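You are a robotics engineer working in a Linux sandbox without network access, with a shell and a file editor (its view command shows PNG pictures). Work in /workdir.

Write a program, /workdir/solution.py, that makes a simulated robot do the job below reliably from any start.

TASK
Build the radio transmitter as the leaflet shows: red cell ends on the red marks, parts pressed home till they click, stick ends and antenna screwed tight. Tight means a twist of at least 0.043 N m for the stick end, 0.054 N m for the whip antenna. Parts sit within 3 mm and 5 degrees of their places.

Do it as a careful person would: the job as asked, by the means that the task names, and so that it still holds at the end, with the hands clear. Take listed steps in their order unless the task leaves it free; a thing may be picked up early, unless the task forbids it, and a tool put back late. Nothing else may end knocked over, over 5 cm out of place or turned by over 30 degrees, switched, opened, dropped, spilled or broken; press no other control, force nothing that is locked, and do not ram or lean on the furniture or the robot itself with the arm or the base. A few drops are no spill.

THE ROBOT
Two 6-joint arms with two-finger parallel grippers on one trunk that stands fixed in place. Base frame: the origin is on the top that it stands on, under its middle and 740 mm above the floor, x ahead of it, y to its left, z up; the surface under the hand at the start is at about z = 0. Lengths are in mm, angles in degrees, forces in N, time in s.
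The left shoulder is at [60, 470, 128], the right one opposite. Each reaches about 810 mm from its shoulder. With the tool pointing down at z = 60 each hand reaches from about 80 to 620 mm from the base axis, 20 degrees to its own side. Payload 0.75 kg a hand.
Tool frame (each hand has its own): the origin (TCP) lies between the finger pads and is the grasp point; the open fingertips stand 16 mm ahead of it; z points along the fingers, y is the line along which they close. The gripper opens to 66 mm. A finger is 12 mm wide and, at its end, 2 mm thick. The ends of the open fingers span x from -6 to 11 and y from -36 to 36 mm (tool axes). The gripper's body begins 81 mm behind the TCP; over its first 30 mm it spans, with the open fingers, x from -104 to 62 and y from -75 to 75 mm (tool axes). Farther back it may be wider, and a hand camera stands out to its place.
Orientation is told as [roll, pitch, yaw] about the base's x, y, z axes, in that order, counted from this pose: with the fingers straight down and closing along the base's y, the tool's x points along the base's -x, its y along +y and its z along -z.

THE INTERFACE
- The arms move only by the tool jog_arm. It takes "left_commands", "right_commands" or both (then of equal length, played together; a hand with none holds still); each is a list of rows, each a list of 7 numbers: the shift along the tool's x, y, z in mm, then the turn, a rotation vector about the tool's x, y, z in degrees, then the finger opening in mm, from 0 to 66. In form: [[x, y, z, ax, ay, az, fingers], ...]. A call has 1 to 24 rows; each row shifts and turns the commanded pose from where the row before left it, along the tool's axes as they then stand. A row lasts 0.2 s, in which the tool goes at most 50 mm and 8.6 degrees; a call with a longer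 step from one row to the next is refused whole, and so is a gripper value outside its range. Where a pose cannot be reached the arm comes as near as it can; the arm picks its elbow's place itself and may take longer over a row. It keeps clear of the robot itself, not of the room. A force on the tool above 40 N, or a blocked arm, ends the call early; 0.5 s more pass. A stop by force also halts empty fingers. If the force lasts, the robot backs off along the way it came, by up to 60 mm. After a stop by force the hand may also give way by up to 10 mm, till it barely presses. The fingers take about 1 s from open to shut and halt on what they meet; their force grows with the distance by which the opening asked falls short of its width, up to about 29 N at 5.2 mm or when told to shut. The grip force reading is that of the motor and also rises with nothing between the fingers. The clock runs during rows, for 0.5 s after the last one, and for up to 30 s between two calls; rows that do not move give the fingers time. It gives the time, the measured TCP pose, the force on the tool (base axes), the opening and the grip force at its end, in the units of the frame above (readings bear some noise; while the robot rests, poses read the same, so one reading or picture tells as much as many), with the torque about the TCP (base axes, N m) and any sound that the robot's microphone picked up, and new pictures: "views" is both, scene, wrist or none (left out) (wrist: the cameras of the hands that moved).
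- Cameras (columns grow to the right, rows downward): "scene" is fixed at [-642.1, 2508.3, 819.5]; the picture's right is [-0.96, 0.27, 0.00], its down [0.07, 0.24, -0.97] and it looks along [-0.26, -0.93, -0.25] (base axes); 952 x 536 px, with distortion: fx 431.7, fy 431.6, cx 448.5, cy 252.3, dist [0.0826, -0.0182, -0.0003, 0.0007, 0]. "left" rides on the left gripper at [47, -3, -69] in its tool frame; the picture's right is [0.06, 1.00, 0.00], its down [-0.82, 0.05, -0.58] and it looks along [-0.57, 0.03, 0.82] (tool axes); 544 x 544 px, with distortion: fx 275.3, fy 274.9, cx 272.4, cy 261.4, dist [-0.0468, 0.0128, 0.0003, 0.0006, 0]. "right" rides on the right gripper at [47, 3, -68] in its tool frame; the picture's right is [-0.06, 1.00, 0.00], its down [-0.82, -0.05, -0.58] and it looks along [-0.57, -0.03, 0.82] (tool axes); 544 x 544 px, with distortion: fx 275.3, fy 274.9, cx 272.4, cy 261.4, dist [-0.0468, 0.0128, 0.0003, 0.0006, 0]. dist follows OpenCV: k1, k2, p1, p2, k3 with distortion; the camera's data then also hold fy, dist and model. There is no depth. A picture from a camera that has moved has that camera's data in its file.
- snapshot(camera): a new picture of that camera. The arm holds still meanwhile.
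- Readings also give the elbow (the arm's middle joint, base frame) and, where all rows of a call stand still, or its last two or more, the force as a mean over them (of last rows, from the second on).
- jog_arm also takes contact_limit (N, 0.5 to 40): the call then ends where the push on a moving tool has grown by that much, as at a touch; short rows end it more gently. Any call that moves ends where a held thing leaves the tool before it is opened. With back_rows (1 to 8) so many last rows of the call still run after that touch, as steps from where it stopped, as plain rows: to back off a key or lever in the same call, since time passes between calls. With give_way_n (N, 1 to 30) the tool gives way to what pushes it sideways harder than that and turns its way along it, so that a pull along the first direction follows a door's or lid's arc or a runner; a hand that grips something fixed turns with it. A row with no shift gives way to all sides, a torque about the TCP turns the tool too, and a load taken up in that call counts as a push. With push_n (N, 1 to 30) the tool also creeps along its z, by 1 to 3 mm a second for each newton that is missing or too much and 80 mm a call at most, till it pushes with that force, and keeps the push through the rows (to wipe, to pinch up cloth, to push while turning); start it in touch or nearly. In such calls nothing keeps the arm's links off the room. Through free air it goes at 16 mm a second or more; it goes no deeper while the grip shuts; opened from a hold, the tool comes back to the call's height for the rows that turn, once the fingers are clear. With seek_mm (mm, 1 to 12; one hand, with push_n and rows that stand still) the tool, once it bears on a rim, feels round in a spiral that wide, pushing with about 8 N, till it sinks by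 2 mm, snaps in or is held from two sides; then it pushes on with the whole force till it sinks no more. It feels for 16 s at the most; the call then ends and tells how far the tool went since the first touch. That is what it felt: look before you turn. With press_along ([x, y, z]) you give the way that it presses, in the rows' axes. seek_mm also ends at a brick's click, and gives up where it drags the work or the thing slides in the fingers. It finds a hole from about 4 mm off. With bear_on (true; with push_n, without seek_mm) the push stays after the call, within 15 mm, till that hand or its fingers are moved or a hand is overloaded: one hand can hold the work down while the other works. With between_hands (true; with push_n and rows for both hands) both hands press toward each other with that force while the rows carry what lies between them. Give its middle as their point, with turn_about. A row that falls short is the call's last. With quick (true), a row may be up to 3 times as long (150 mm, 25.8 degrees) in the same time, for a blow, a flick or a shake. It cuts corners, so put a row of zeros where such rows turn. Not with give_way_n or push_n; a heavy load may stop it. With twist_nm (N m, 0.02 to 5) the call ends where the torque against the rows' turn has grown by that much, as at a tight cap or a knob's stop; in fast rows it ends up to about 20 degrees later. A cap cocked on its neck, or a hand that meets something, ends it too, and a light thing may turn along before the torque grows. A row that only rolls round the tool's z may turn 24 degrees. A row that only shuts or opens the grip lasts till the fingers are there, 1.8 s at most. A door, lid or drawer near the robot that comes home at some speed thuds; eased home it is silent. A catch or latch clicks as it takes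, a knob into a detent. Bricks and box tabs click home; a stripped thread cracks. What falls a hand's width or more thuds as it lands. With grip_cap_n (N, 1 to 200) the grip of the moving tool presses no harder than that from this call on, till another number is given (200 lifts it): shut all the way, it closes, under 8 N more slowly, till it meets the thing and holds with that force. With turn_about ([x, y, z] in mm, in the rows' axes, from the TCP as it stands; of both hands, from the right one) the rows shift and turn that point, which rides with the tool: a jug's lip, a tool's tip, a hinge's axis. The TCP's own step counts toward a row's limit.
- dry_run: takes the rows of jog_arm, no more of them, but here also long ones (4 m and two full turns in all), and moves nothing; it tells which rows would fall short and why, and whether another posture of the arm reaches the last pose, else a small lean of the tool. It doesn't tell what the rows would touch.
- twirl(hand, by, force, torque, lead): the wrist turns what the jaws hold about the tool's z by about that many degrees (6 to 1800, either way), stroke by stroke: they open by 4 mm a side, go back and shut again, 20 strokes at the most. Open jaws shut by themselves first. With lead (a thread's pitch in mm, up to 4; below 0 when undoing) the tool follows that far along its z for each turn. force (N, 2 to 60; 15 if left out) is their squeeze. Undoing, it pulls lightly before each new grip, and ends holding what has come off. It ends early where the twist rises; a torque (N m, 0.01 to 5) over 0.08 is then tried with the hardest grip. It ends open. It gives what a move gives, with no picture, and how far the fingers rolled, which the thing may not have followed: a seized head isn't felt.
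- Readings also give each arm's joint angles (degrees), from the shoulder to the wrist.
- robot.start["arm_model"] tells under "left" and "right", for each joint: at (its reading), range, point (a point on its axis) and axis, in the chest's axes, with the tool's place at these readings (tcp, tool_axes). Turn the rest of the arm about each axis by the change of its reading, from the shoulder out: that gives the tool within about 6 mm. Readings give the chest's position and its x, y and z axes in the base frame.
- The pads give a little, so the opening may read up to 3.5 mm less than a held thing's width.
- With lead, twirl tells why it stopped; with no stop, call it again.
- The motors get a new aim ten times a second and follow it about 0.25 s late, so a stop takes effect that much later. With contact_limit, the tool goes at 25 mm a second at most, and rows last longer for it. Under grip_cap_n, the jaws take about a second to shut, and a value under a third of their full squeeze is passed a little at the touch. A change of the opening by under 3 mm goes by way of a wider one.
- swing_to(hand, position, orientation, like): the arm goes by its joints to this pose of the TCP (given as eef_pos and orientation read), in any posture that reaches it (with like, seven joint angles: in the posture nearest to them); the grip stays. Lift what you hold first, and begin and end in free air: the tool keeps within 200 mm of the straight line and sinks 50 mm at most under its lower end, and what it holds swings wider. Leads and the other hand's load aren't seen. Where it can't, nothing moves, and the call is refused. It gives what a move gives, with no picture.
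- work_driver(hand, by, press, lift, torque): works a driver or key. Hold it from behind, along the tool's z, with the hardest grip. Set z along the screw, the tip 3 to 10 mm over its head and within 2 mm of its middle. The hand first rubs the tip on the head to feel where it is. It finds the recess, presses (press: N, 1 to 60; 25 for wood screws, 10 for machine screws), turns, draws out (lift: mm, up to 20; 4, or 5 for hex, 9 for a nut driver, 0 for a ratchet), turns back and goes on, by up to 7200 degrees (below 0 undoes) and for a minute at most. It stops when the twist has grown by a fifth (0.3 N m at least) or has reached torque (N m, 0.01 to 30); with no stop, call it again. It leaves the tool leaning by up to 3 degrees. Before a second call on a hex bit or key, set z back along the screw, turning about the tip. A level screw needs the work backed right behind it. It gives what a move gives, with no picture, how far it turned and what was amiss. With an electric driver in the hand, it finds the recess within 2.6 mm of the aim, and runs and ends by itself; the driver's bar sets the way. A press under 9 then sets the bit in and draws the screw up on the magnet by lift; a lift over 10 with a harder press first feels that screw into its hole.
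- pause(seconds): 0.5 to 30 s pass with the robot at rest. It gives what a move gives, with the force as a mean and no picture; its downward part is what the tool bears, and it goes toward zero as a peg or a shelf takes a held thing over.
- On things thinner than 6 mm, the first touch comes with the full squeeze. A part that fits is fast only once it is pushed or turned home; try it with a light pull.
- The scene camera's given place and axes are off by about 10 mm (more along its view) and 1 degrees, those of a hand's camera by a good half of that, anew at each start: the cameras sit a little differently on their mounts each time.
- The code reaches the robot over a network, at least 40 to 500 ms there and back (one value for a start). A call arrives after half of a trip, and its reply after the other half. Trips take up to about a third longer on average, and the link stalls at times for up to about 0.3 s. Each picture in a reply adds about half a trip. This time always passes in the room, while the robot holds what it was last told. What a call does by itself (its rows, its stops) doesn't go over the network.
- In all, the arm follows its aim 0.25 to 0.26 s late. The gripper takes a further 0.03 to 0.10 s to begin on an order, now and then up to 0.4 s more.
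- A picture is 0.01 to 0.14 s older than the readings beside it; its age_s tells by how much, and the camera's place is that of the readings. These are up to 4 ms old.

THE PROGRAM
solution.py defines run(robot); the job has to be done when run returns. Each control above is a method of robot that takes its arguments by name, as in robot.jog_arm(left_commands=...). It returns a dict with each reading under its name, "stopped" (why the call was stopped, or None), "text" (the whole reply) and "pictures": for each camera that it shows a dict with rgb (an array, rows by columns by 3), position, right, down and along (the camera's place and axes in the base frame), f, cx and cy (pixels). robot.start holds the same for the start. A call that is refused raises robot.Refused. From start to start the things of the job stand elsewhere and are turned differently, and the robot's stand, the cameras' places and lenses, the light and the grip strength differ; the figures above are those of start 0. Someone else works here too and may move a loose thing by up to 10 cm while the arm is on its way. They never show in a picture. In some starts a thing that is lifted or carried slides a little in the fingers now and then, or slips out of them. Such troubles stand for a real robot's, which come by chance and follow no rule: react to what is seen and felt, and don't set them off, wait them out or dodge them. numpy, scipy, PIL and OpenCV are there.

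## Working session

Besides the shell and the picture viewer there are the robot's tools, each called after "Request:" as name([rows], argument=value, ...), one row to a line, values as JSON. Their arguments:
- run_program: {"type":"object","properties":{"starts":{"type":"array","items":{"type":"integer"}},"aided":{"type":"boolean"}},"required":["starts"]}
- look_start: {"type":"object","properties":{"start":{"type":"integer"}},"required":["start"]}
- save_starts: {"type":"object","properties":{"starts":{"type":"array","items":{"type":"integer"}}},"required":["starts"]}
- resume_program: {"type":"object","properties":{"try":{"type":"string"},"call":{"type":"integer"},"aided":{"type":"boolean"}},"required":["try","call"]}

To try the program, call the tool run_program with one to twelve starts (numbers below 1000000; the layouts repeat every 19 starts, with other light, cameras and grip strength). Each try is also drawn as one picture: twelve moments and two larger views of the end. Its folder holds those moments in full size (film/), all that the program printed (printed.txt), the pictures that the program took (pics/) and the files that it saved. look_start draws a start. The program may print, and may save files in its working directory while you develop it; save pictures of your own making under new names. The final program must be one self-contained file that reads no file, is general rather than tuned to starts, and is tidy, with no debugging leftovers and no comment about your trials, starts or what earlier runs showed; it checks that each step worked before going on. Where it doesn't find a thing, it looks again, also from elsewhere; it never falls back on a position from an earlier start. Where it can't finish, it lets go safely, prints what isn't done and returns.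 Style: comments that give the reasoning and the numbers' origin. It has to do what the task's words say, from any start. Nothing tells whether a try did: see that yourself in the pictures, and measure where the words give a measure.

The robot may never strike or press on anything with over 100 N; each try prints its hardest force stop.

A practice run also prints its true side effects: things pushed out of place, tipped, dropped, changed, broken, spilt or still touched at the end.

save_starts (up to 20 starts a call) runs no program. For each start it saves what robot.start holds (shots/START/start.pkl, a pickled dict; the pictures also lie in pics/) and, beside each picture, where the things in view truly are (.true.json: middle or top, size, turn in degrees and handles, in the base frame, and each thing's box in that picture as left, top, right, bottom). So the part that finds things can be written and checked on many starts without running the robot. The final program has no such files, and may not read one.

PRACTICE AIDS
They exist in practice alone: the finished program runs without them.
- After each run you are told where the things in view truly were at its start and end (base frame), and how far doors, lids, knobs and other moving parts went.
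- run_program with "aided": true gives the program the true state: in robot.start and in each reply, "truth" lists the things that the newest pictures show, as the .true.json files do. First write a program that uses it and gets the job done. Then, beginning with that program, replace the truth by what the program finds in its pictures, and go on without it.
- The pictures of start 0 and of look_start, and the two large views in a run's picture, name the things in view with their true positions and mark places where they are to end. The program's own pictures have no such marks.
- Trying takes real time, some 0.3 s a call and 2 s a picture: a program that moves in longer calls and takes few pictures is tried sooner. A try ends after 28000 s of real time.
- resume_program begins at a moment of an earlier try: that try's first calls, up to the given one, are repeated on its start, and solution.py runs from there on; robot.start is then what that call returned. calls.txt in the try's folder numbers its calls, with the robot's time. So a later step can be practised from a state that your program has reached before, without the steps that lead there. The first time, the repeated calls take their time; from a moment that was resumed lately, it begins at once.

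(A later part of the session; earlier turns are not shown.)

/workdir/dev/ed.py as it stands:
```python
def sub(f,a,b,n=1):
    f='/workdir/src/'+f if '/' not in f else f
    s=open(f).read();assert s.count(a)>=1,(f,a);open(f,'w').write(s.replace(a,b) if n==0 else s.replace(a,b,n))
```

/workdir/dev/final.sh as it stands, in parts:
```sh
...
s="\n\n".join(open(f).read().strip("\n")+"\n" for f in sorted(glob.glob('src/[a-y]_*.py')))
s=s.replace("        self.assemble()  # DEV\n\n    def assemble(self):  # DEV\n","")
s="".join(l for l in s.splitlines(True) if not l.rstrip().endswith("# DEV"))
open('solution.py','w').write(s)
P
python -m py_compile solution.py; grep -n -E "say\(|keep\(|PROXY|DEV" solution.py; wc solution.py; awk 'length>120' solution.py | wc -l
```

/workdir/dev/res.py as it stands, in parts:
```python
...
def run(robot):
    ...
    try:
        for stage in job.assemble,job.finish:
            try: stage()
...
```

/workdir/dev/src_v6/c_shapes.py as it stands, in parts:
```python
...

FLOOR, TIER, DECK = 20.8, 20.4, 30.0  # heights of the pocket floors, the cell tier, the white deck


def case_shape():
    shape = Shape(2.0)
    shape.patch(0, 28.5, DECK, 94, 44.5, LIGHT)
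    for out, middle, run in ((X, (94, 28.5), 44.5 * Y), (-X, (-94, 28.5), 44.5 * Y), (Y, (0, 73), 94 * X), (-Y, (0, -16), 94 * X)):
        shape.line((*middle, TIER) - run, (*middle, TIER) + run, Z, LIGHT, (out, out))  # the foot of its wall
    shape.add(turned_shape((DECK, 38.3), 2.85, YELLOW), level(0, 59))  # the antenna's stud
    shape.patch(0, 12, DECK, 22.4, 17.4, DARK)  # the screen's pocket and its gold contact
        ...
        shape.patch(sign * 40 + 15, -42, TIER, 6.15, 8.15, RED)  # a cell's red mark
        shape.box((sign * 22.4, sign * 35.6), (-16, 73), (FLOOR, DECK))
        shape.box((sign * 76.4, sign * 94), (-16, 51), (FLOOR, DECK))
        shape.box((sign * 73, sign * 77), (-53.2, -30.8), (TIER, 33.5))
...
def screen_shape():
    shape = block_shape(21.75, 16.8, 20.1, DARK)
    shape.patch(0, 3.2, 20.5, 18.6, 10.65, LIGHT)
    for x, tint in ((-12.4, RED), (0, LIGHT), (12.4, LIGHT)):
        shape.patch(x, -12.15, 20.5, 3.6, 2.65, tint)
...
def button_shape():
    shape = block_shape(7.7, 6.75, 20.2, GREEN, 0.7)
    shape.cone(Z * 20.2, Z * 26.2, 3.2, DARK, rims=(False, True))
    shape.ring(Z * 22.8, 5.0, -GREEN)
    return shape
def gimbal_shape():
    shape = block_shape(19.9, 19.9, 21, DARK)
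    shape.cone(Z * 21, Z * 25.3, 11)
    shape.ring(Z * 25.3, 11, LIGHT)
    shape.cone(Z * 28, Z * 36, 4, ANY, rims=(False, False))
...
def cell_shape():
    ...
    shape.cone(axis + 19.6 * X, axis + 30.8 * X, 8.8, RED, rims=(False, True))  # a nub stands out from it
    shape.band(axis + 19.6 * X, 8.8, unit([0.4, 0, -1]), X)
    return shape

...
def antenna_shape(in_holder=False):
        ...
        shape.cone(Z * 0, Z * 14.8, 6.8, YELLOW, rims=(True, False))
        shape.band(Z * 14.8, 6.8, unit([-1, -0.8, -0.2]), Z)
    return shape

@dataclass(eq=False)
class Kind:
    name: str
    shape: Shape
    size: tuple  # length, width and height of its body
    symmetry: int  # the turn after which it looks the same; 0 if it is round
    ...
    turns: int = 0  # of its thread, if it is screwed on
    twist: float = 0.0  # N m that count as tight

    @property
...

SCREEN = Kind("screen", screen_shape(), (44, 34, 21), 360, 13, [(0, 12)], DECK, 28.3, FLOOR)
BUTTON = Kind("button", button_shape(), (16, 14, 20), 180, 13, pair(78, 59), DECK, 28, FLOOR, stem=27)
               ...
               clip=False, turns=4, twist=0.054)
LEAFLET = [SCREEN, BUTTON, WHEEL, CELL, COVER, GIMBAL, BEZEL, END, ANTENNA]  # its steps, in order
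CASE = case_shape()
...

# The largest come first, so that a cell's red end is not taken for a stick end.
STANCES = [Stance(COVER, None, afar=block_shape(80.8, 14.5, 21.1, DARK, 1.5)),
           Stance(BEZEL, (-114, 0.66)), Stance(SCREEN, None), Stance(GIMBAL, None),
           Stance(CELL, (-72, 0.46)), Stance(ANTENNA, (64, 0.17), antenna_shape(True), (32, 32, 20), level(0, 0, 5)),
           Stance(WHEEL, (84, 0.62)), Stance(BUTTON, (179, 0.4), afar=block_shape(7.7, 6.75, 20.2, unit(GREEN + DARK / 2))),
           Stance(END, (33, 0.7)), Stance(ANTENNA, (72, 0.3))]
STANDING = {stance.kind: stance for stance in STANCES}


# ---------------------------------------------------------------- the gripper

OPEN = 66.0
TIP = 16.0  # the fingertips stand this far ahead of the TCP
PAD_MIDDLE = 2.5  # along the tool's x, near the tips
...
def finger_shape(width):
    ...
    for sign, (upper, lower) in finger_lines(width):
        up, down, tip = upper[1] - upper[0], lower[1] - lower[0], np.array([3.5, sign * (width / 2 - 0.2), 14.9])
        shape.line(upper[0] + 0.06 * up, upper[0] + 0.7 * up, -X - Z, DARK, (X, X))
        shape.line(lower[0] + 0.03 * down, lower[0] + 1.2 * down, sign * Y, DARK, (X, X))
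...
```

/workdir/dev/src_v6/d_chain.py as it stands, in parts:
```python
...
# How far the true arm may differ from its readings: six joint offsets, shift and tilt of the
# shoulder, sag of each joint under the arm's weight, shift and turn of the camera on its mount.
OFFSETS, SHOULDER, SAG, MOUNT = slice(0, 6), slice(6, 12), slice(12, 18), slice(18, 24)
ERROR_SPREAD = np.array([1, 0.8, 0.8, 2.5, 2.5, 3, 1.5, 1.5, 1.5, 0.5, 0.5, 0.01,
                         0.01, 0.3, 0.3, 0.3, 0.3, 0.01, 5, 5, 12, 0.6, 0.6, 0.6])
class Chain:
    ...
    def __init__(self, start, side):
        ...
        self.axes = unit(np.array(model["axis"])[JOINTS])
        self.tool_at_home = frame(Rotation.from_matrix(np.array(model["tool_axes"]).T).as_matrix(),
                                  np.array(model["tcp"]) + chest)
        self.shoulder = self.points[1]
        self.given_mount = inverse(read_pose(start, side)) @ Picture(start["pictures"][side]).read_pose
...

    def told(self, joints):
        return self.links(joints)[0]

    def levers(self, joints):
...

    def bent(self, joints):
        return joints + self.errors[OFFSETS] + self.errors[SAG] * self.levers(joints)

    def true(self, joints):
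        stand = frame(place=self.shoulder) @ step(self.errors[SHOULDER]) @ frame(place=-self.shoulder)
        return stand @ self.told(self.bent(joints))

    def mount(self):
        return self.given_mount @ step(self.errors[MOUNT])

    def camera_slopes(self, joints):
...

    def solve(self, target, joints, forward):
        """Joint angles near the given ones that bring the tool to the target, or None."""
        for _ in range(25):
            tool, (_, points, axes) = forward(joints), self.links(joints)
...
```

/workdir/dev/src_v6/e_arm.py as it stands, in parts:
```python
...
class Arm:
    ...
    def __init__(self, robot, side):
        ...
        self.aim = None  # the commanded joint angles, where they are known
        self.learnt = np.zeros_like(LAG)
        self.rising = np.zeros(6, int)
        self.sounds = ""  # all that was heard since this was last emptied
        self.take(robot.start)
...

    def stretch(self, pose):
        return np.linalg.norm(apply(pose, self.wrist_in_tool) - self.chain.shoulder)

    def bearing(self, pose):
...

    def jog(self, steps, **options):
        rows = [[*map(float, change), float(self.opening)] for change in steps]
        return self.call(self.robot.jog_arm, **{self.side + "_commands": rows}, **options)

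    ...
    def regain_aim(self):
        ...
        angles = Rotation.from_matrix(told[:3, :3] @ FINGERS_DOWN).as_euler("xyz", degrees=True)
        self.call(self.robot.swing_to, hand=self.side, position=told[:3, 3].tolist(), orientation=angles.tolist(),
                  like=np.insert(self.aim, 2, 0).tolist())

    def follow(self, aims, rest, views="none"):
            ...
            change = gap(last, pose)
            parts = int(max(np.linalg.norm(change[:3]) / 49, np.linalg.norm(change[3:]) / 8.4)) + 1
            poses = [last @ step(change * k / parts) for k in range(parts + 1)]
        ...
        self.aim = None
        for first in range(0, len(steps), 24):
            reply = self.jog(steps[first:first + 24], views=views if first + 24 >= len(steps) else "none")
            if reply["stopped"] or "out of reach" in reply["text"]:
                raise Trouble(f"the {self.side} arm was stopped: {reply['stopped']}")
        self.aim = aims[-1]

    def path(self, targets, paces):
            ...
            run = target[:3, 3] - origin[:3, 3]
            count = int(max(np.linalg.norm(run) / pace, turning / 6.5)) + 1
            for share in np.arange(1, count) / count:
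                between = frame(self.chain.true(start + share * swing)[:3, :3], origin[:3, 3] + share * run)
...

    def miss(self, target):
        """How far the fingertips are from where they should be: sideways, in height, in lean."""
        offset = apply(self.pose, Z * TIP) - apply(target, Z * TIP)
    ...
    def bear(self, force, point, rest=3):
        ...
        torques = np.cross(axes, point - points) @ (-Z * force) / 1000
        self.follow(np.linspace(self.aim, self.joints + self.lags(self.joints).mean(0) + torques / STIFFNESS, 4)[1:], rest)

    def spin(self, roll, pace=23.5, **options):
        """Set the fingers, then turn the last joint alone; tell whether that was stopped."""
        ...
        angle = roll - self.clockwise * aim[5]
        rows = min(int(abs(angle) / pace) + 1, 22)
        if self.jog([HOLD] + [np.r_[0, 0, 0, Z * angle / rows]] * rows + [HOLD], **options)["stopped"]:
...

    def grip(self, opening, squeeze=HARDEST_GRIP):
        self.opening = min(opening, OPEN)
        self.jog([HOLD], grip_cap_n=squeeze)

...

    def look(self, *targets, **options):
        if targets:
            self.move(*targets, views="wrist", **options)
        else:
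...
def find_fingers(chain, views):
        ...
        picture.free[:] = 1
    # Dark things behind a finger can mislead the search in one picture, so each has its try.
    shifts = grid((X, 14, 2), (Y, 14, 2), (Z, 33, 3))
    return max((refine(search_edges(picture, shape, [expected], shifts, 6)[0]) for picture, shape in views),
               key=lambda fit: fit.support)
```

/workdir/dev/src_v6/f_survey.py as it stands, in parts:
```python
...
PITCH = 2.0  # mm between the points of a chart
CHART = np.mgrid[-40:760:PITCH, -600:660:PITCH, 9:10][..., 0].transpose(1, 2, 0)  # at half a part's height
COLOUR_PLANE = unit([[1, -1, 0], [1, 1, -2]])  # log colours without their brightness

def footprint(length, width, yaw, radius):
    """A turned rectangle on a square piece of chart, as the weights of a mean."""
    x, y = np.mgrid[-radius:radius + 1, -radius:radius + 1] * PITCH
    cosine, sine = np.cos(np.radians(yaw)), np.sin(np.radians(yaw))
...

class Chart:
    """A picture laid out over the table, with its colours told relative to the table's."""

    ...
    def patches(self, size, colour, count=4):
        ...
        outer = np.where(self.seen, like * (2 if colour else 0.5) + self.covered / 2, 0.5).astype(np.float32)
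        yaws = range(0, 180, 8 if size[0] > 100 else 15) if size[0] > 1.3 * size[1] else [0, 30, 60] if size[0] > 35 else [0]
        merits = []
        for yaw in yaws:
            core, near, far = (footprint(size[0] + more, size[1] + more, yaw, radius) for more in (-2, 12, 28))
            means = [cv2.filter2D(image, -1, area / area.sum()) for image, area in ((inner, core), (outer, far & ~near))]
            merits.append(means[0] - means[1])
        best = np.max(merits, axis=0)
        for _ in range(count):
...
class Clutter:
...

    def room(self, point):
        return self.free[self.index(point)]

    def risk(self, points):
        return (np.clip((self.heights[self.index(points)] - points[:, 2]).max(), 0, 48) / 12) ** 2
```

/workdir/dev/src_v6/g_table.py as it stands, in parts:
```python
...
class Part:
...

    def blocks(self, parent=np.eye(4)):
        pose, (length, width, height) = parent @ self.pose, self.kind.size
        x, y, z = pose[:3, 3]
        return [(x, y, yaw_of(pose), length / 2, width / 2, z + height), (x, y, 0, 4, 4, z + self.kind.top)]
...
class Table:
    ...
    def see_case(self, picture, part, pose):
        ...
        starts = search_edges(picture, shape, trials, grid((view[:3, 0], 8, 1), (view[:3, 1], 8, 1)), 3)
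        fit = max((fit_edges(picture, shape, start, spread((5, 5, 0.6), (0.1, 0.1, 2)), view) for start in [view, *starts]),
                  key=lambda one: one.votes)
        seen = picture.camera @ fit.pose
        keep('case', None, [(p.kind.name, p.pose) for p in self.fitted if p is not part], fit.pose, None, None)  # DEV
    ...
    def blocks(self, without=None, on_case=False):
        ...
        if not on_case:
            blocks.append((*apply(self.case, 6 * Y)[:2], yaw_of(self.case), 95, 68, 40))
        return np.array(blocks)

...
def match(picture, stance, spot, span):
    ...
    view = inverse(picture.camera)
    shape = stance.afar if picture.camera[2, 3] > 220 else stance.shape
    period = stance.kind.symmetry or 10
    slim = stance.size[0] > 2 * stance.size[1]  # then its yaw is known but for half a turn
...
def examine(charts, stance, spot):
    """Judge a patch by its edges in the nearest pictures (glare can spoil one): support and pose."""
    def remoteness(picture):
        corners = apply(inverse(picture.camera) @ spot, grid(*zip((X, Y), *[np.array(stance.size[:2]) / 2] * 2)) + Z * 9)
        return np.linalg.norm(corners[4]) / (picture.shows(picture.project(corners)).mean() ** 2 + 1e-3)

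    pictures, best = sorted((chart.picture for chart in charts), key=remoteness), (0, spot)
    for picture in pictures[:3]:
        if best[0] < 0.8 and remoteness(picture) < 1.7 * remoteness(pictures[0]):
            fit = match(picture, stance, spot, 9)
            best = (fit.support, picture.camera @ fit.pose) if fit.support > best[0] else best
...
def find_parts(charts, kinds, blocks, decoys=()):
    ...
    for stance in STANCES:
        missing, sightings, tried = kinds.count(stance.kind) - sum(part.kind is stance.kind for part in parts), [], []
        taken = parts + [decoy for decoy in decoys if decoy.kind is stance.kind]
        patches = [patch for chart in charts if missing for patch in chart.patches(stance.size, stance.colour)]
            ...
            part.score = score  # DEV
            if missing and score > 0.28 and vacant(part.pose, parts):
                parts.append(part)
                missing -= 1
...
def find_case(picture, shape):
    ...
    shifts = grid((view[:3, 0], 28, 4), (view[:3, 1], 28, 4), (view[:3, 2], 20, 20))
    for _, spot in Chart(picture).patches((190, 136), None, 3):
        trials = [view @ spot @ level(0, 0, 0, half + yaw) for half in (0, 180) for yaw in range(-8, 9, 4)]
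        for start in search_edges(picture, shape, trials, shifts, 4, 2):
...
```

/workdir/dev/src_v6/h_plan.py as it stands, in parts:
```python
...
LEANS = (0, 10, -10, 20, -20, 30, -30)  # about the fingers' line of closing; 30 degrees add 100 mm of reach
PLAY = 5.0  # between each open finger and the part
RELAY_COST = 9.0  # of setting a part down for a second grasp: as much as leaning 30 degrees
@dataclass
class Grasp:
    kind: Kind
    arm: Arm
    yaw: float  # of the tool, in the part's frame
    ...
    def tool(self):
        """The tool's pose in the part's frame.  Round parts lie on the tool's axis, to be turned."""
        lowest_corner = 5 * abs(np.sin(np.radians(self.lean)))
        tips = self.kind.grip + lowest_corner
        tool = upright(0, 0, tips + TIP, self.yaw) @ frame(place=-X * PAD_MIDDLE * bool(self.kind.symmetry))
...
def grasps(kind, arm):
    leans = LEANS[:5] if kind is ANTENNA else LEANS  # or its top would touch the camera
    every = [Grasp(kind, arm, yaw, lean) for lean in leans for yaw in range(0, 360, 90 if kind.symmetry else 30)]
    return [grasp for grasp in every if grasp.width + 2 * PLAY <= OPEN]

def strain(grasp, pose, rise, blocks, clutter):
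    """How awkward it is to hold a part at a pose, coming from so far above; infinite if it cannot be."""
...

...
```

```bash
cd /workdir/dev && python - <<'P'
from ed import sub
f='b_vision.py'
sub(f,'''        self.colours = cv2.GaussianBlur(shot["rgb"].astype(np.float32), (0, 0), 0.7)
''','''        self.colours = cv2.GaussianBlur(shot["rgb"].astype(np.float32), (0, 0), 0.7)  # against grain
''')
sub(f,'''    def project(self, points):
        flat =''','''    def project(self, points):
        """Pixels of points in the camera's frame, by OpenCV's lens model."""
        flat =''')
sub(f,'''    def shows(self, pixels):
''','''    def shows(self, pixels):
        """Which pixels lie inside the picture and are not covered by the fingers."""
''')
sub(f,'''        """Along each normal, the offset and strength of the likeliest edge within reach."""
''','''        """Along each normal, the offset and strength of the likeliest edge within reach.

        The colour is sampled every half pixel on three parallel lines and compared 1 px ahead and
        behind.  A parabola through the peak of that change places the edge between the samples.
        """
''')
sub(f,'''        self.edges = np.r_[self.edges, self._stack(middle + radius * out, np.cross(axis, out), axis, tint, out, out)]
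''','''        points = self._stack(middle + radius * out, np.cross(axis, out), axis, tint, out, out)
        self.edges = np.r_[self.edges, points]
''')
sub(f,'''        # The prism is kept inside the true surface, so that it does not hide its own outline.
''','''        # At under cos(18 degrees) of the radius, the ten-sided prism does not hide the outline.
''')
sub(f,'''        """Which of the points lie behind one of the solids."""
''','''        """Which of the points lie behind one of the solids; a ray that only grazes one gets through."""
''')
sub(f,'''        facing = (edges[:, 4:] * unit(eye - edges[:, :1])).sum(2) > 0.08
''','''        facing = (edges[:, 4:] * unit(eye - edges[:, :1])).sum(2) > 0.08  # seen at 5 degrees or more
''')
sub(f,'''@dataclass
class Fit:
    pose: np.ndarray
    support: float = 0.0  # the share of the expected edges that were found
''','''# ---------------------------------------------------------------- fitting shapes to pictures

@dataclass
class Fit:
    """A shape's pose in the camera's frame, and how well a picture bears it out.

    A right fit has a support of 0.7 to 1 on the open table.  In the hand's shadow and against
    things of its own colour it may have only half of that, so close work asks for less.
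    """
    pose: np.ndarray
    support: float = 0.0  # the share of the expected edges that were found within 1 px
''')
sub(f,'''    return points, pixels + offsets[:, None] * normals, normals, jacobian, weights, np.clip(strength / 0.25, 0, 1)
''','''    clear = ramp(strength, 0, 0.25)  # a change of colour by a quarter is a plain edge
    return points, pixels + offsets[:, None] * normals, normals, jacobian, weights, clear
''')
sub(f,'''    The prior is an information matrix, in the shape's axes, about the expected pose.
''','''    The prior is an information matrix, in the shape's axes, about the expected pose.  Edges are
    sought within ever fewer pixels, and those that stay far off lose their say (Geman-McClure).
''')
sub(f,'''    others = [fit_edges(picture, shape, fit.pose @ frame(place=shift), prior, reaches=(2.5, 2)) for shift in shape.repeats]
''','''    starts = [fit.pose @ frame(place=shift) for shift in shape.repeats]
    others = [fit_edges(picture, shape, start, prior, reaches=(2.5, 2)) for start in starts]
''')
sub(f,'''        some = near[::len(near) // 120 + 1]
''','''        some = near[::len(near) // 120 + 1]  # so many points are enough for a ranking
''')

f='c_shapes.py'
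sub(f,'''    shape.patch(0, 28.5, DECK, 94, 44.5, LIGHT)
    for out, middle, run in ((X, (94, 28.5), 44.5 * Y), (-X, (-94, 28.5), 44.5 * Y), (Y, (0, 73), 94 * X), (-Y, (0, -16), 94 * X)):
        shape.line((*middle, TIER) - run, (*middle, TIER) + run, Z, LIGHT, (out, out))  # the foot of its wall
''','''    shape.patch(0, 28.5, DECK, 94, 44.5, LIGHT)  # the deck and the foot of its walls
    for out, run in ((94 * X, 44.5 * Y), (-94 * X, 44.5 * Y), (44.5 * Y, 94 * X), (-44.5 * Y, 94 * X)):
        middle = (0, 28.5, TIER) + out
        shape.line(middle - run, middle + run, Z, LIGHT, (unit(out), unit(out)))
''')
sub(f,'''        shape.box((sign * 22.4, sign * 35.6), (-16, 73), (FLOOR, DECK))
''','''        shape.box((sign * 22.4, sign * 35.6), (-16, 73), (FLOOR, DECK))  # walls, which hide the floors
''')
sub(f,'''    shape.patch(0, 3.2, 20.5, 18.6, 10.65, LIGHT)
''','''    shape.patch(0, 3.2, 20.5, 18.6, 10.65, LIGHT)  # the display, and the three keys that tell its front
''')
sub(f,'''    shape.cone(Z * 20.2, Z * 26.2, 3.2, DARK, rims=(False, True))
''','''    shape.cone(Z * 20.2, Z * 26.2, 3.2, DARK, rims=(False, True))  # the knob and its collar
''')
sub(f,'''    shape.cone(Z * 21, Z * 25.3, 11)
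''','''    shape.cone(Z * 21, Z * 25.3, 11)  # the boss, the stick and its threaded end
''')
sub(f,'''    shape.band(axis + 19.6 * X, 8.8, unit([0.4, 0, -1]), X)
''','''    shape.band(axis + 19.6 * X, 8.8, unit([0.4, 0, -1]), X)  # from purple to red
''')
sub(f,'''        shape.band(Z * 14.8, 6.8, unit([-1, -0.8, -0.2]), Z)
''','''        shape.band(Z * 14.8, 6.8, unit([-1, -0.8, -0.2]), Z)  # from its brass foot to the black whip
''')
sub(f,'''class Kind:
    name: str
''','''class Kind:
    """One sort of part, and how it goes onto the case."""
    name: str
''')
sub(f,'''    twist: float = 0.0  # N m that count as tight
''','''    twist: float = 0.0  # N m that count as tight, by the task
''')
s=open('/workdir/src/'+f).read()
a=s.index('SCREEN = Kind(');b=s.index('LEAFLET = [')
s=s[:a]+'''SCREEN = Kind("screen", screen_shape(), (44, 34, 21), symmetry=360, grip=13,
              sites=[(0, 12)], rim=DECK, gate=28.3, seat=FLOOR)
BUTTON = Kind("button", button_shape(), (16, 14, 20), symmetry=180, grip=13,
              sites=pair(78, 59), rim=DECK, gate=28, seat=FLOOR, stem=27)
WHEEL = Kind("wheel", turned_shape((0, 14.4), 8.45, YELLOW), (17, 17, 15), symmetry=0, grip=4,
             sites=pair(42, 59), rim=40, gate=36.5, seat=31)
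CELL = Kind("cell", cell_shape(), (65, 17.5, 17.5), symmetry=360, grip=3.5,  # its red end is at +x, as the marks are
            sites=pair(40, -42), rim=33.5, gate=27.3, seat=FLOOR)
COVER = Kind("cover", cover_shape(), (161, 29, 22), symmetry=180, grip=10,
             sites=[(0, -42)], rim=34.5, gate=30, seat=19.8)
GIMBAL = Kind("gimbal", gimbal_shape(), (40, 40, 21), symmetry=90, grip=13,
              sites=pair(56, 16), rim=DECK, gate=27, seat=FLOOR, stem=46, clip=False)
BEZEL = Kind("bezel", bezel_shape(), (52, 52, 16), symmetry=90, grip=5,
             sites=pair(56, 16), rim=41, gate=36, seat=30.4)
END = Kind("stick end", turned_shape((0, 14.7), 6.85, RED), (14, 14, 15), symmetry=0, grip=4,
           sites=pair(56, 16), rim=66, gate=64.3, seat=62.3, clip=False, turns=6, twist=0.043)
ANTENNA = Kind("antenna", antenna_shape(), (13, 13, 85), symmetry=0, grip=20,
               sites=[(0, 59)], rim=39, gate=36.3, seat=33, clip=False, turns=4, twist=0.054)
'''+s[b:]
a=s.index('# The largest come first');b=s.index('STANDING = ')
s=s[:a]+'''# The largest come first, so that a cell's red end is not taken for a stick end.
# The colours are the parts' medians in the COLOUR_PLANE of a chart.
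STANCES = [Stance(COVER, None, afar=block_shape(80.8, 14.5, 21.1, DARK, 1.5)),
           Stance(BEZEL, (-114, 0.66)),
           Stance(SCREEN, None),
           Stance(GIMBAL, None),
           Stance(CELL, (-72, 0.46)),
           Stance(ANTENNA, (64, 0.17), antenna_shape(in_holder=True), (32, 32, 20), rest=level(0, 0, 5)),
           Stance(WHEEL, (84, 0.62)),
           Stance(BUTTON, (179, 0.4), afar=block_shape(7.7, 6.75, 20.2, unit(GREEN + DARK / 2))),
           Stance(END, (33, 0.7)),
           Stance(ANTENNA, (72, 0.3))]
'''+s[b:]
s=s.replace('''STANDING = {stance.kind: stance for stance in STANCES}
''','''STANDING = {stance.kind: stance for stance in STANCES}  # how each is left when it is set down
''')
s=s.replace('''# ---------------------------------------------------------------- the gripper

OPEN''','''# ---------------------------------------------------------------- the gripper
# Opening, tips, body and camera are from the robot's description, the fingers' outline from pictures.

OPEN''')
s=s.replace('''        up, down, tip = upper[1] - upper[0], lower[1] - lower[0], np.array([3.5, sign * (width / 2 - 0.2), 14.9])
''','''        up, down = upper[1] - upper[0], lower[1] - lower[0]
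        tip = np.array([3.5, sign * (width / 2 - 0.2), 14.9])
''')
open('/workdir/src/'+f,'w').write(s)

f='d_chain.py'
sub(f,'''# shoulder, sag of each joint under the arm's weight, shift and turn of the camera on its mount.
''','''# shoulder, sag of each joint under the arm's weight, shift and turn of the camera on its mount.
# The spreads add up to the some mm and 2 to 6 degrees that the robot's description warns of.
''')
sub(f,'''        self.tool_at_home = frame(Rotation.from_matrix(np.array(model["tool_axes"]).T).as_matrix(),
                                  np.array(model["tcp"]) + chest)
''','''        tool_axes = Rotation.from_matrix(np.array(model["tool_axes"]).T).as_matrix()
        self.tool_at_home = frame(tool_axes, np.array(model["tcp"]) + chest)
''')
sub(f,'''    def told(self, joints):
''','''    def told(self, joints):
        """The tool's pose as the robot reads it and takes it in commands."""
''')
sub(f,'''    def bent(self, joints):
''','''    def bent(self, joints):
        """The angles at which the links truly stand."""
''')
sub(f,'''    def true(self, joints):
''','''    def true(self, joints):
        """The tool's pose in the room."""
''')
sub(f,'''    def mount(self):
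''','''    def mount(self):
        """The camera's pose in the tool's frame."""
''')
sub(f,'''    def solve(self, target, joints, forward):
        """Joint angles near the given ones that bring the tool to the target, or None."""
''','''    def solve(self, target, joints, forward):
        """Joint angles near the given ones that bring the tool to the target, or None; by damped Newton steps."""
''')
P
grep -n "" /workdir/src/e_arm.py | sed -n 1,16p
```

```text
1:# ---------------------------------------------------------------- one arm
2:
3:REACH, FULL_REACH = 597.0, 603.0  # from shoulder to wrist: as planned for, and at a pinch; it is straight at 606
4:# By how much each joint comes to rest short of its command, going down and going up in angle,
5:# and what the arm's weight adds to that at the shoulder.  Both were fitted to free moves.
6:LAG = np.array([[-0.15, -0.75, -0.85, -0.1, -0.2, -0.1], [0.15, 0.2, -0.05, 0.15, 0.25, 0.2]])
7:WEIGHT_LAG = np.outer([-2.2, -0.8], np.eye(6)[1])
8:STILL = np.array([0.02, 0.03, 0.04, 0.06, 0.06, 0.15])  # joint errors worth about 0.2 mm at the tool
9:STIFFNESS = np.array([0.75, 4.63, 3.96, 1.37, 0.65, 0.18])  # N m per degree, from the joints' give under load
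10:HOLD = np.zeros(6)  # a row that stands still
11:HARDEST_GRIP = 200  # as a cap on the grip, this lifts it
12:
13:
14:class Trouble(Exception):
15:    """A step did not work out; whoever asked for it may try it another way."""
16:
```

```bash
cd /workdir/dev && python - <<'P'
from ed import sub
f='e_arm.py'
sub(f,'''# and what the arm's weight adds to that at the shoulder.  Both were fitted to free moves.
''','''# and what the arm's weight adds to that at the shoulder: the means of the readings in free air.
''')
sub(f,'''HARDEST_GRIP = 200  # as a cap on the grip, this lifts it
''','''HARDEST_GRIP = 200  # as a cap on the grip, this lifts it
CALL_ROWS, ROW_SHIFT, ROW_TURN, ROW_ROLL = 24, 49, 8.4, 23.5  # just within the limits of jog_arm
''')
sub(f,'''        self.learnt = np.zeros_like(LAG)
        self.rising = np.zeros(6, int)
''','''        self.learnt = np.zeros_like(LAG)  # what this arm's lags have over the mean ones
        self.rising = np.zeros(6, int)  # the way that each joint went last, as a row of LAG
''')
sub(f,'''    def stretch(self, pose):
''','''    def stretch(self, pose):
        """The distance from the shoulder to the wrist."""
''')
sub(f,'''    def jog(self, steps, **options):
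''','''    def jog(self, steps, **options):
        """Send steps of the tool as rows, with the fingers at their present opening."""
''')
sub(f,'''        self.call(self.robot.swing_to, hand=self.side, position=told[:3, 3].tolist(), orientation=angles.tolist(),
                  like=np.insert(self.aim, 2, 0).tolist())
''','''        self.call(self.robot.swing_to, hand=self.side, position=told[:3, 3].tolist(),
                  orientation=angles.tolist(), like=np.insert(self.aim, 2, 0).tolist())
''')
sub(f,'''/ 49, np.linalg.norm(change[3:]) / 8.4)) + 1''','''/ ROW_SHIFT, np.linalg.norm(change[3:]) / ROW_TURN)) + 1''')
sub(f,'''        for first in range(0, len(steps), 24):
            reply = self.jog(steps[first:first + 24], views=views if first + 24 >= len(steps) else "none")
            if reply["stopped"] or "out of reach" in reply["text"]:
                raise Trouble(f"the {self.side} arm was stopped: {reply['stopped']}")
''','''        while steps:
            rows, steps = steps[:CALL_ROWS], steps[CALL_ROWS:]
            reply = self.jog(rows, views="none" if steps else views)
            if reply["stopped"] or "out of reach" in reply["text"]:
                raise Trouble(f"the {self.side} arm fell short: {reply['stopped'] or 'out of reach'}")
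''')
sub(f,'''            count = int(max(np.linalg.norm(run) / pace, turning / 6.5)) + 1
''','''            count = int(max(np.linalg.norm(run) / pace, turning / 6.5)) + 1  # leaves room for the lags
''')
sub(f,'''    def miss(self, target):
''','''    def miss(self, target):
''')
sub(f,'''        self.follow(np.linspace(self.aim, self.joints + self.lags(self.joints).mean(0) + torques / STIFFNESS, 4)[1:], rest)
''','''        aim = self.joints + self.lags(self.joints).mean(0) + torques / STIFFNESS
        self.follow(np.linspace(self.aim, aim, 4)[1:], rest)
''')
sub(f,'''pace=23.5''','''pace=ROW_ROLL''')
sub(f,'''min(int(abs(angle) / pace) + 1, 22)''','''min(int(abs(angle) / pace) + 1, CALL_ROWS - 2)''')
sub(f,'''    def grip(self, opening, squeeze=HARDEST_GRIP):
''','''    def grip(self, opening, squeeze=HARDEST_GRIP):
        """Move the fingers alone; such a row lasts till they are there."""
''')
sub(f,'''    def look(self, *targets, **options):
''','''    def look(self, *targets, **options):
        """Take a picture, after going through the targets if there are any."""
''')
sub(f,'''    # Dark things behind a finger can mislead the search in one picture, so each has its try.
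    shifts = grid((X, 14, 2), (Y, 14, 2), (Z, 33, 3))
''','''    # Dark things behind a finger can mislead the search in one picture, so each has its try.
    shifts = grid((X, 14, 2), (Y, 14, 2), (Z, 33, 3))  # nearly three times the spread of the mount
''')

f='f_survey.py'
sub(f,'''        yaws = range(0, 180, 8 if size[0] > 100 else 15) if size[0] > 1.3 * size[1] else [0, 30, 60] if size[0] > 35 else [0]
        merits = []
        for yaw in yaws:
            core, near, far = (footprint(size[0] + more, size[1] + more, yaw, radius) for more in (-2, 12, 28))
            means = [cv2.filter2D(image, -1, area / area.sum()) for image, area in ((inner, core), (outer, far & ~near))]
            merits.append(means[0] - means[1])
''','''        yaws, merits = trial_yaws(*size[:2]), []
        for yaw in yaws:
            # Seen aslant, a part spills over its footprint; so the ring round it begins 6 mm out.
            core, near, far = (footprint(size[0] + more, size[1] + more, yaw, radius) for more in (-2, 12, 28))
            merits.append(mean_over(inner, core) - mean_over(outer, far & ~near))
''')
sub(f,'''    """A turned rectangle on a square piece of chart, as the weights of a mean."""
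''','''    """A turned rectangle on a square piece of chart."""
''')
sub(f,'''class Chart:
''','''def mean_over(image, area):
    return cv2.filter2D(image, -1, area / area.sum())


def trial_yaws(length, width):
    """Enough turns of a footprint that one of them fits to within some 5 mm at its ends."""
    if length > 1.3 * width:
        return range(0, 180, 8 if length > 100 else 15)
    return [0, 30, 60] if length > 35 else [0]


class Chart:
''')
sub(f,'''    def room(self, point):
''','''    def room(self, point):
        """How far a point is from anything that was not seen to be bare table."""
''')
sub(f,'''    def risk(self, points):
''','''    def risk(self, points):
        """The cost of bringing the hand's points so low: 1 for 12 mm into the guessed heights."""
''')

f='g_table.py'
sub(f,'''    def blocks(self, parent=np.eye(4)):
''','''    def blocks(self, parent=np.eye(4)):
        """Its body, and the knob or stick on it."""
''')
sub(f,'''        fit = max((fit_edges(picture, shape, start, spread((5, 5, 0.6), (0.1, 0.1, 2)), view) for start in [view, *starts]),
                  key=lambda one: one.votes)
''','''        prior = spread((5, 5, 0.6), (0.1, 0.1, 2))  # it slides and turns when pushed, but stays on the table
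        fit = max((fit_edges(picture, shape, start, prior, view) for start in [view, *starts]),
                  key=lambda one: one.votes)
''')
sub(f,'''    shape = stance.afar if picture.camera[2, 3] > 220 else stance.shape
''','''    shape = stance.afar if picture.camera[2, 3] > 220 else stance.shape  # there a pixel is nearly 1 mm
''')
sub(f,'''    def remoteness(picture):
        corners = apply(inverse(picture.camera) @ spot, grid(*zip((X, Y), *[np.array(stance.size[:2]) / 2] * 2)) + Z * 9)
        return np.linalg.norm(corners[4]) / (picture.shows(picture.project(corners)).mean() ** 2 + 1e-3)

    pictures,''','''    def remoteness(picture):
        """The distance of the patch's middle; it counts for more if parts of the patch are hidden."""
        seen = apply(inverse(picture.camera) @ spot, points)
        return np.linalg.norm(seen.mean(0)) / (picture.shows(picture.project(seen)).mean() ** 2 + 1e-3)

    half_x, half_y = np.array(stance.size[:2]) / 2
    points = grid((X, half_x, half_x), (Y, half_y, half_y)) + Z * CHART_HEIGHT
    pictures,''')
sub('f_survey.py','''CHART = np.mgrid[-40:760:PITCH, -600:660:PITCH, 9:10][..., 0].transpose(1, 2, 0)  # at half a part's height
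''','''CHART_HEIGHT = 9  # half of a part's height
CHART = np.dstack(np.broadcast_arrays(*np.mgrid[-40:760:PITCH, -600:660:PITCH], CHART_HEIGHT))  # all in reach
''')
sub(f,'''        missing, sightings, tried = kinds.count(stance.kind) - sum(part.kind is stance.kind for part in parts), [], []
''','''        missing = kinds.count(stance.kind) - sum(part.kind is stance.kind for part in parts)
        sightings, tried = [], []
''')
sub(f,'''            if missing and score > 0.28 and vacant(part.pose, parts):
''','''            if missing and score > 0.28 and vacant(part.pose, parts):  # colour and edges each over half
''')
sub(f,'''    for _, spot in Chart(picture).patches((190, 136), None, 3):
''','''    for _, spot in Chart(picture).patches(CASE_SIZE, None, 3):
''')
sub(f,'''            blocks.append((*apply(self.case, 6 * Y)[:2], yaw_of(self.case), 95, 68, 40))
''','''            blocks.append((*apply(self.case, CASE_MIDDLE)[:2], yaw_of(self.case), *CASE_SIZE[:2] / 2, CASE_SIZE[2]))
''')
sub('c_shapes.py','''the white deck

''','''the white deck
CASE_SIZE, CASE_MIDDLE = np.array([190, 136, 40]), np.array([0, 6, DECK])

''')
sub('j_job.py','''apply(self.table.case, (0, 6, DECK))''','''apply(self.table.case, CASE_MIDDLE)''')

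f='h_plan.py'
sub(f,'''class Grasp:
    kind''','''class Grasp:
    """A way for one arm to hold a part."""
    kind''')
sub(f,'''        lowest_corner = 5 * abs(np.sin(np.radians(self.lean)))
''','''        lowest_corner = 5 * abs(np.sin(np.radians(self.lean)))  # a fingertip is 10 mm wide
''')
sub(f,'''    """How awkward it is to hold a part at a pose, coming from so far above; infinite if it cannot be."""
''','''    """How awkward it is to hold a part at a pose, coming from so far above; infinite if it cannot be.

    Each of these costs about 1: an arm within 15 mm of straight, a wrist within 25 degrees of its
    stop, and a hand with less than 5 mm to spare.  The blocks are drawn some 3 mm too large.
    """
''')
sub(f,'''def possible(grasp, pose, rise):
''','''def possible(grasp, pose, rise):
    """Whether the joints' ranges allow it, which takes longer to tell than the strain."""
''')
sub(f,'''        self.ends = {}

''','''        self.ends = {}  # what is known of the sites; grasps that differ only by the part's symmetry share it

    def on_table(self, grasp, pose):
        return strain(grasp, pose, self.kind.lift, self.around, self.table.clutter)

''')
sub(f,'''        options = [(strain(grasp, pose, self.kind.lift, self.around, self.table.clutter), grasp)
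                   for arm in self.arms for grasp in grasps(self.kind, arm)]
''','''        options = [(self.on_table(grasp, pose), grasp) for arm in self.arms for grasp in grasps(self.kind, arm)]
''')
sub(f,'''            if cost < np.inf and possible(grasp, self.table.case @ goal @ level(0, 0, 0, yaw - grasp.yaw), self.rise):
                return cost, goal @ level(0, 0, 0, yaw - grasp.yaw)
''','''            goal = goal @ level(0, 0, 0, yaw - grasp.yaw)
            if cost < np.inf and possible(grasp, self.table.case @ goal, self.rise):
                return cost, goal
''')
sub(f,'''        """Leaning costs most here: it makes it harder to press and to see."""
''','''        """The best plan with one grasp.  Leaning costs most here: it makes it harder to press and to see."""
''')
sub(f,'''        """A few bare spots that are within easy reach of the arms."""
''','''        """A few bare spots for the part.  An upright hand reaches 530 mm out with ease, a leaning one 640."""
''')
s=open('/workdir/src/'+f).read()
a=s.index('    def relay(self):');b=s.index('    def best(self):')
s=s[:a]+'''    def relay(self):
        """The best plan for setting the part down where a second grasp can take it to the site."""
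        best, kind, here = Plan(np.inf, None, None), self.kind, self.part.pose
        options = sorted(((cost + abs(grasp.lean) / 15, grasp) for cost, grasp in self.starts(here)),
                         key=lambda option: option[0])
        firsts = list(islice(((cost, grasp) for cost, grasp in options if possible(grasp, here, kind.lift)), 3))
        if not firsts:
            return best
        site = apply(self.table.case, self.goals[0][:3, 3])
        arms = firsts[0][1].arm, min(self.arms, key=lambda arm: np.linalg.norm((site - arm.chain.shoulder)[:2]))
        # A round part's yaw does not matter to the second grasp, so the first may leave it at any.
        yaws, spins = (YAWS, [0]) if kind.symmetry else ([0], YAWS)
        for spot, yaw in product(self.spots(arms), yaws):
            onward = self.direct(level(*spot, yaw))
            for (cost, grasp), spin in product(firsts, spins):
                pose = level(*spot, yaw + spin)
                cost += RELAY_COST + onward.cost + self.on_table(grasp, pose)
                if cost < best.cost and possible(grasp, pose, kind.lift):
                    best = Plan(cost, grasp, pose, relay=True)
        return best

    def refuge(self, grasp):
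        """Where a part that is held with this grasp is best put down; at worst, where it was taken."""
        poses = [level(*spot, yaw) for spot in self.spots([grasp.arm]) for yaw in YAWS]
        return min(poses, key=lambda pose: self.on_table(grasp, pose), default=self.part.spot())

'''+s[b:]
s=s.replace('''PLAY = 5.0''','''YAWS = range(0, 360, 30)  # tried where any turn about the vertical will do
PLAY = 5.0''')
s=s.replace('''    every = [Grasp(kind, arm, yaw, lean) for lean in leans for yaw in range(0, 360, 90 if kind.symmetry else 30)]
''','''    yaws = range(0, 360, 90) if kind.symmetry else YAWS
    every = [Grasp(kind, arm, yaw, lean) for lean in leans for yaw in yaws]
''')
s=s.replace('''    def best(self):
''','''    def best(self):
        """Relays take long to plan, so they are left out where they cannot be much better."""
''')
open('/workdir/src/'+f,'w').write(s)

f='i_hand.py'
sub(f,'''CRUISE = 100.0  # fingertips and loads travel this high: over the antenna (90 mm), the tallest thing near
''','''CRUISE = 100.0  # fingertips and loads travel this high, over the antenna in its holder (90 mm)
''')
sub(f,'''    def held(self):
''','''    def held(self):
        """The pads give, so the opening reads up to 3.5 mm less than the part's width."""
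''')
sub(f,'''        was, now = (picture.project(apply(pose, Z * self.kind.size[2])) for pose in (before, fit.pose))
        moved = np.linalg.norm(now - was) > 1.8 or np.linalg.norm(gap(before, fit.pose)[3:]) * self.kind.size[0] > 110
''','''        # It has moved if its top has by more than a fit's scatter (1.8 px), or its ends by 1 mm in a pivot.
        was, now = (picture.project(apply(pose, Z * self.kind.size[2])) for pose in (before, fit.pose))
        pivot = np.radians(np.linalg.norm(gap(before, fit.pose)[3:]))
        moved = np.linalg.norm(now - was) > 1.8 or pivot * self.kind.size[0] / 2 > 0.96
''')
sub(f,'''        if fit.support < 0.6:
            trials''','''        if fit.support < 0.6:  # it may have slid or pivoted a long way
            trials''')
sub(f,'''    def tool_for(self, place):
''','''    def tool_for(self, place):
        """The tool's pose that brings the part to a pose."""
''')
sub(f,'''    def over(height):
        return shifted(part.pose @ grasp.tool, Z * height)

    arm.move(over(lift), pace=10)
    arm.settle(over(lift), (2, 4, 2))
    arm.move(over(3), pace=8)
''','''    def over(height):
        return shifted(part.pose @ grasp.tool, Z * height)

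    arm.move(over(lift), pace=10)
    arm.settle(over(lift), (2, 4, 2))  # well within the fingers' play
    arm.move(over(3), pace=8)  # a halt to learn the lags by, so that the tips do not meet the table
''')
s=open('/workdir/src/'+f).read()
a=s.index('    def enter(self, load):');b=s.index('    def leave(self):')
s=s[:a]+'''    def over(self, load, height):
        """The tool's pose that holds the part at a height over the rim of its place."""
        return load.tool_for(self.site @ level(0, 0, self.kind.rim + height))

    def line_up(self, load):
        """Correct in small steps down till the part's middle is within 0.9 mm, and its ends 0.35 mm more."""
        for height in (4.5, 4, 3.5):
            self.arm.move(self.over(load, height), pace=6, views="wrist")
            offset = self.see(load)
            if np.hypot(*offset[:2]) < 0.9 and np.radians(abs(offset[5])) * self.kind.size[0] / 2 < 0.35:
                return

    def enter(self, load):
        """Let the part down into its place and press it; tell whether a clip took it.

        If it lands on the rim, it is lifted for a new try; and so it is, once, if its clip stays silent.
        """
        arm, kind, pressed = self.arm, self.kind, False
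        arm.sounds = ""
        travel(arm, arm.pulled_in(self.over(load, 18)), load, views="wrist")
        self.see(load)
        for _ in range(TRIES + 1):
            self.line_up(load)
            load.sink(self.site, kind.rim + 2.5, kind.rim - 2.5, pace=2.5)
            load.lower(self.site, kind.seat)
            arm.look()
            offset = self.see(load)
            height, slant = offset[2], np.radians(abs(offset[3:5])) @ kind.size[1::-1] / 2  # of its corners
            if height + slant < kind.gate or "snap" in arm.sounds:
                say('  ENTERED', kind.name, _, height + slant)  # DEV
                snapped = press_until_snap(arm, apply(load.place, Z * kind.grip), PRESSES if kind.clip else ())
                if snapped or pressed or not kind.clip:
                    return snapped
                pressed = True
            say('  BLOCKED', kind.name, height + slant)  # DEV
            # Straight up, so that a part which has pivoted is levelled only once it is clear.
            clear = shifted(arm.pose, Z * max(kind.rim + 10 - (height - slant), 5))
            arm.move(arm.pulled_in(clear, FULL_REACH - 2), pace=6, free=False, rest=1)
        raise Trouble(f"the {kind.name} does not go into its place")

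'''+s[b:]
s=s.replace('self.stance(','self.poised(').replace('def stance(self','def poised(self')
s=s.replace('''STROKE = 160.0''','''TRIES = 6  # for anything that goes wrong by chance now and then
STROKE = 160.0''')
s=s.replace('''            view, prior = inverse(picture.camera) @ self.site, spread((0.7, 0.7, 1.5), (1, 1, 1.5 if kind.symmetry else 0.1))
            fit = max((fit_edges(picture, self.among(level(0, 0, z)), view @ level(0, 0, z), prior, reaches=(3, 2, 2))
                       for z in kind.seat + np.array([-3, 0, 3])), key=lambda one: one.support)
''','''            view, starts = inverse(picture.camera) @ self.site, [level(0, 0, kind.seat + z) for z in (-3, 0, 3)]
            prior = spread((0.7, 0.7, 1.5), (1, 1, 1.5 if kind.symmetry else 0.1))  # the play in its place
            fit = max((fit_edges(picture, self.among(start), view @ start, prior, reaches=(3, 2, 2))
                       for start in starts), key=lambda one: one.support)
''')
s=s.replace('''            if apply(arm.pose, Z * TIP)[2] > tips + 2:
''','''            if apply(arm.pose, Z * TIP)[2] > tips + 2:  # they bear on it
''')
s=s.replace('''        The twist counts from the start of a call, so each call is preceded by a small turn back.
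''','''        At 3 degrees a row the stop comes in time.  The twist counts from the start of a call, so each
        call of 64 degrees is preceded by a turn back of 9.
''')
s=s.replace('''        for stroke in range(20):
''','''        for _ in range(20):  # twice what the longer thread needs, as a thread may take late
''').replace("'  stroke', stroke,","'  stroke', _,").replace("'  TIGHT', stroke","'  TIGHT', _")
s=s.replace('''        self.below = shifted(goal, -Z * self.kind.seat)
        self.site = table.case @ self.below  # on the table under the goal, as the arm last saw it
''','''        self.below = shifted(goal, -Z * self.kind.seat)  # on the table under the goal, in the case's frame
        self.site = table.case @ self.below  # the same in the base frame, as the arm last saw it
''')
s=s.replace('''LEAD = 0.7  # mm that a screw sinks in one turn
''','''LEAD = 0.7  # mm that a screw sinks in one turn, as for the 4 mm thread that it is
''')
s=s.replace('''TIGHTER = 1.4  # the twist asked for over the twist needed
''','''TIGHTER = 1.4  # the twist asked for over the twist needed: a margin for the noise of the reading
''')
open('/workdir/src/'+f,'w').write(s)

f='j_job.py'
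s=open('/workdir/src/'+f).read()
a=s.index('    def free_hands(self):');b=s.index('    def finish(self):')
s=s[:a]+'''    def free_hands(self):
        """Put down what is held, and rise from a part that is in its place."""
        load = self.load
        if load and load.held():
            set_down(load, Planner(self.table, self.arms, load.part, load.kind.sites[0]).refuge(load.grasp))
        self.load = None
        if self.fitting:
            self.fitting.leave()

    def complete(self, kind):
        """Do one step of the leaflet."""
        for failures in range(TRIES):
            try:
                if failures:  # things may have been moved or have fallen, so all is looked at afresh
                    self.free_hands()
                    self.locate_case()
                    self.survey()
                while self.fitting or self.table.free_sites(kind):
                    PROXY.save(self)  # DEV
                    if self.fitting:
                        self.secure()
                    else:
                        self.place(kind)
                return
            except Trouble as trouble:
                print(f"Trouble: {trouble}.")
                say('TROUBLE', trouble, [(f.name, f.line[:60]) for f in traceback.extract_tb(trouble.__traceback__)][1:])  # DEV
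        raise Trouble(f"the step with the {kind.name} keeps failing")

    def build(self):
        self.calibrate()
        self.survey()
        for kind in LEAFLET:
            self.complete(kind)

'''+s[b:]
s=s.replace('''        snapped = fitting.enter(self.load)
''','''        try:
            snapped = fitting.enter(self.load)
        except Trouble:
            if self.load.held() or distance(self.load.place, fitting.site) > 10:
                raise
            snapped = False  # it has left the fingers over its place, and may have dropped into it
''')
s=s.replace('''        for _ in range(6):
            plan''','''        for _ in range(TRIES):
            plan''')
s=s.replace('''def lookout(arm, radius, angle, height=260):
''','''def lookout(arm, radius, angle, height=260):
    """The tool upright and facing away from its shoulder; the angle counts toward the table's middle."""
''')
s=s.replace('''class Job:
''','''class Job:
    """The whole build: what is known of the table, what the hands are at, and the order of the work."""

''')
s=s.replace('''    def locate_case(self):
''','''    def locate_case(self):
        """Look for the case, first over the middle of the table and then from every lookout."""
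''')
s=s.replace('''    def sight_case(self, arm, turned, height, lean):
''','''    def sight_case(self, arm, turned, height, lean):
        """Fit the case in one of the calibration views, leaning out further where the reach requires it."""
''')
s=s.replace('''        starts = search_edges(picture, CASE, trials, grid((X, 48, 4), (Y, 48, 4), (Z, 15, 15)), 5)
''','''        # The readings may be 6 degrees off in this view and the one before: 48 mm at this distance.
        starts = search_edges(picture, CASE, trials, grid((X, 48, 4), (Y, 48, 4), (Z, 15, 15)), 5)
''')
s=s.replace('''            if max(misfits) < 2.5 and all''','''            # A misfit is in standard deviations; three views are the fewest that fix an arm's errors.
            if max(misfits) < 2.5 and all''')
s=s.replace('''        if kind.turns:  # the arm that can stand straightest over it
''','''        if kind.turns:  # a screw is turned by the same arm if that can stand upright over it, else by the nearer
''').replace("max(arm.stretch(over), 586)","max(arm.stretch(over), REACH - 11)")
s=s.replace('''            table.loose = []
            table.loose = find''','''            table.loose = []  # or they would be among the blocks
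            table.loose = find''')
open('/workdir/src/'+f,'w').write(s)
P
cd ..; python - <<'P'
s=open('/workdir/dev/final.sh').read()
s=s.replace('''s=s.replace("        self.assemble()  # DEV\\n\\n    def assemble(self):  # DEV\\n","")\n''','')
open('/workdir/dev/final.sh','w').write(s)
s=open('/workdir/dev/res.py').read()
s=s.replace("for stage in job.assemble,job.finish:","for stage in (lambda:[job.complete(k) for k in LEAFLET[LEAFLET.index(job.fitting.kind) if job.fitting else 0:]]),job.finish:")
open('/workdir/dev/res.py','w').write(s)
P
bash dev/final.sh; awk 'length>120 {print FILENAME": "FNR": "$0}' solution.py; python - <<'P'
import importlib.util,numpy as np
def L(p,n):
    import sys
    sp=importlib.util.spec_from_file_location(n,p);m=importlib.util.module_from_spec(sp);sys.modules[n]=m;sp.loader.exec_module(m);return m
a=L('/workdir/dev/final_027.py','a');b=L('/workdir/solution.py','b')
print(np.abs(a.CHART-b.CHART).max(),a.CHART.dtype,b.CHART.dtype,np.abs(a.CASE.edges-b.CASE.edges).max())
for x,y in zip(a.LEAFLET,b.LEAFLET): print([k for k in vars(x) if k!='shape' and getattr(x,k)!=getattr(y,k)],np.abs(x.shape.edges-y.shape.edges).max(),end=';')
P
```

```text
  2027  13166 100895 solution.py
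0
0.0 float64 float64 0.0
[] 0.0;[] 0.0;[] 0.0;[] 0.0;[] 0.0;[] 0.0;[] 0.0;[] 0.0;[] 0.0;
```

```bash
cd /workdir && bash dev/build.sh dev/full.py && df -h /workdir | tail -1 && du -sh runs
```

```text
/dev/vda        252G   11G   71G  14% /
9.2G	runs
```

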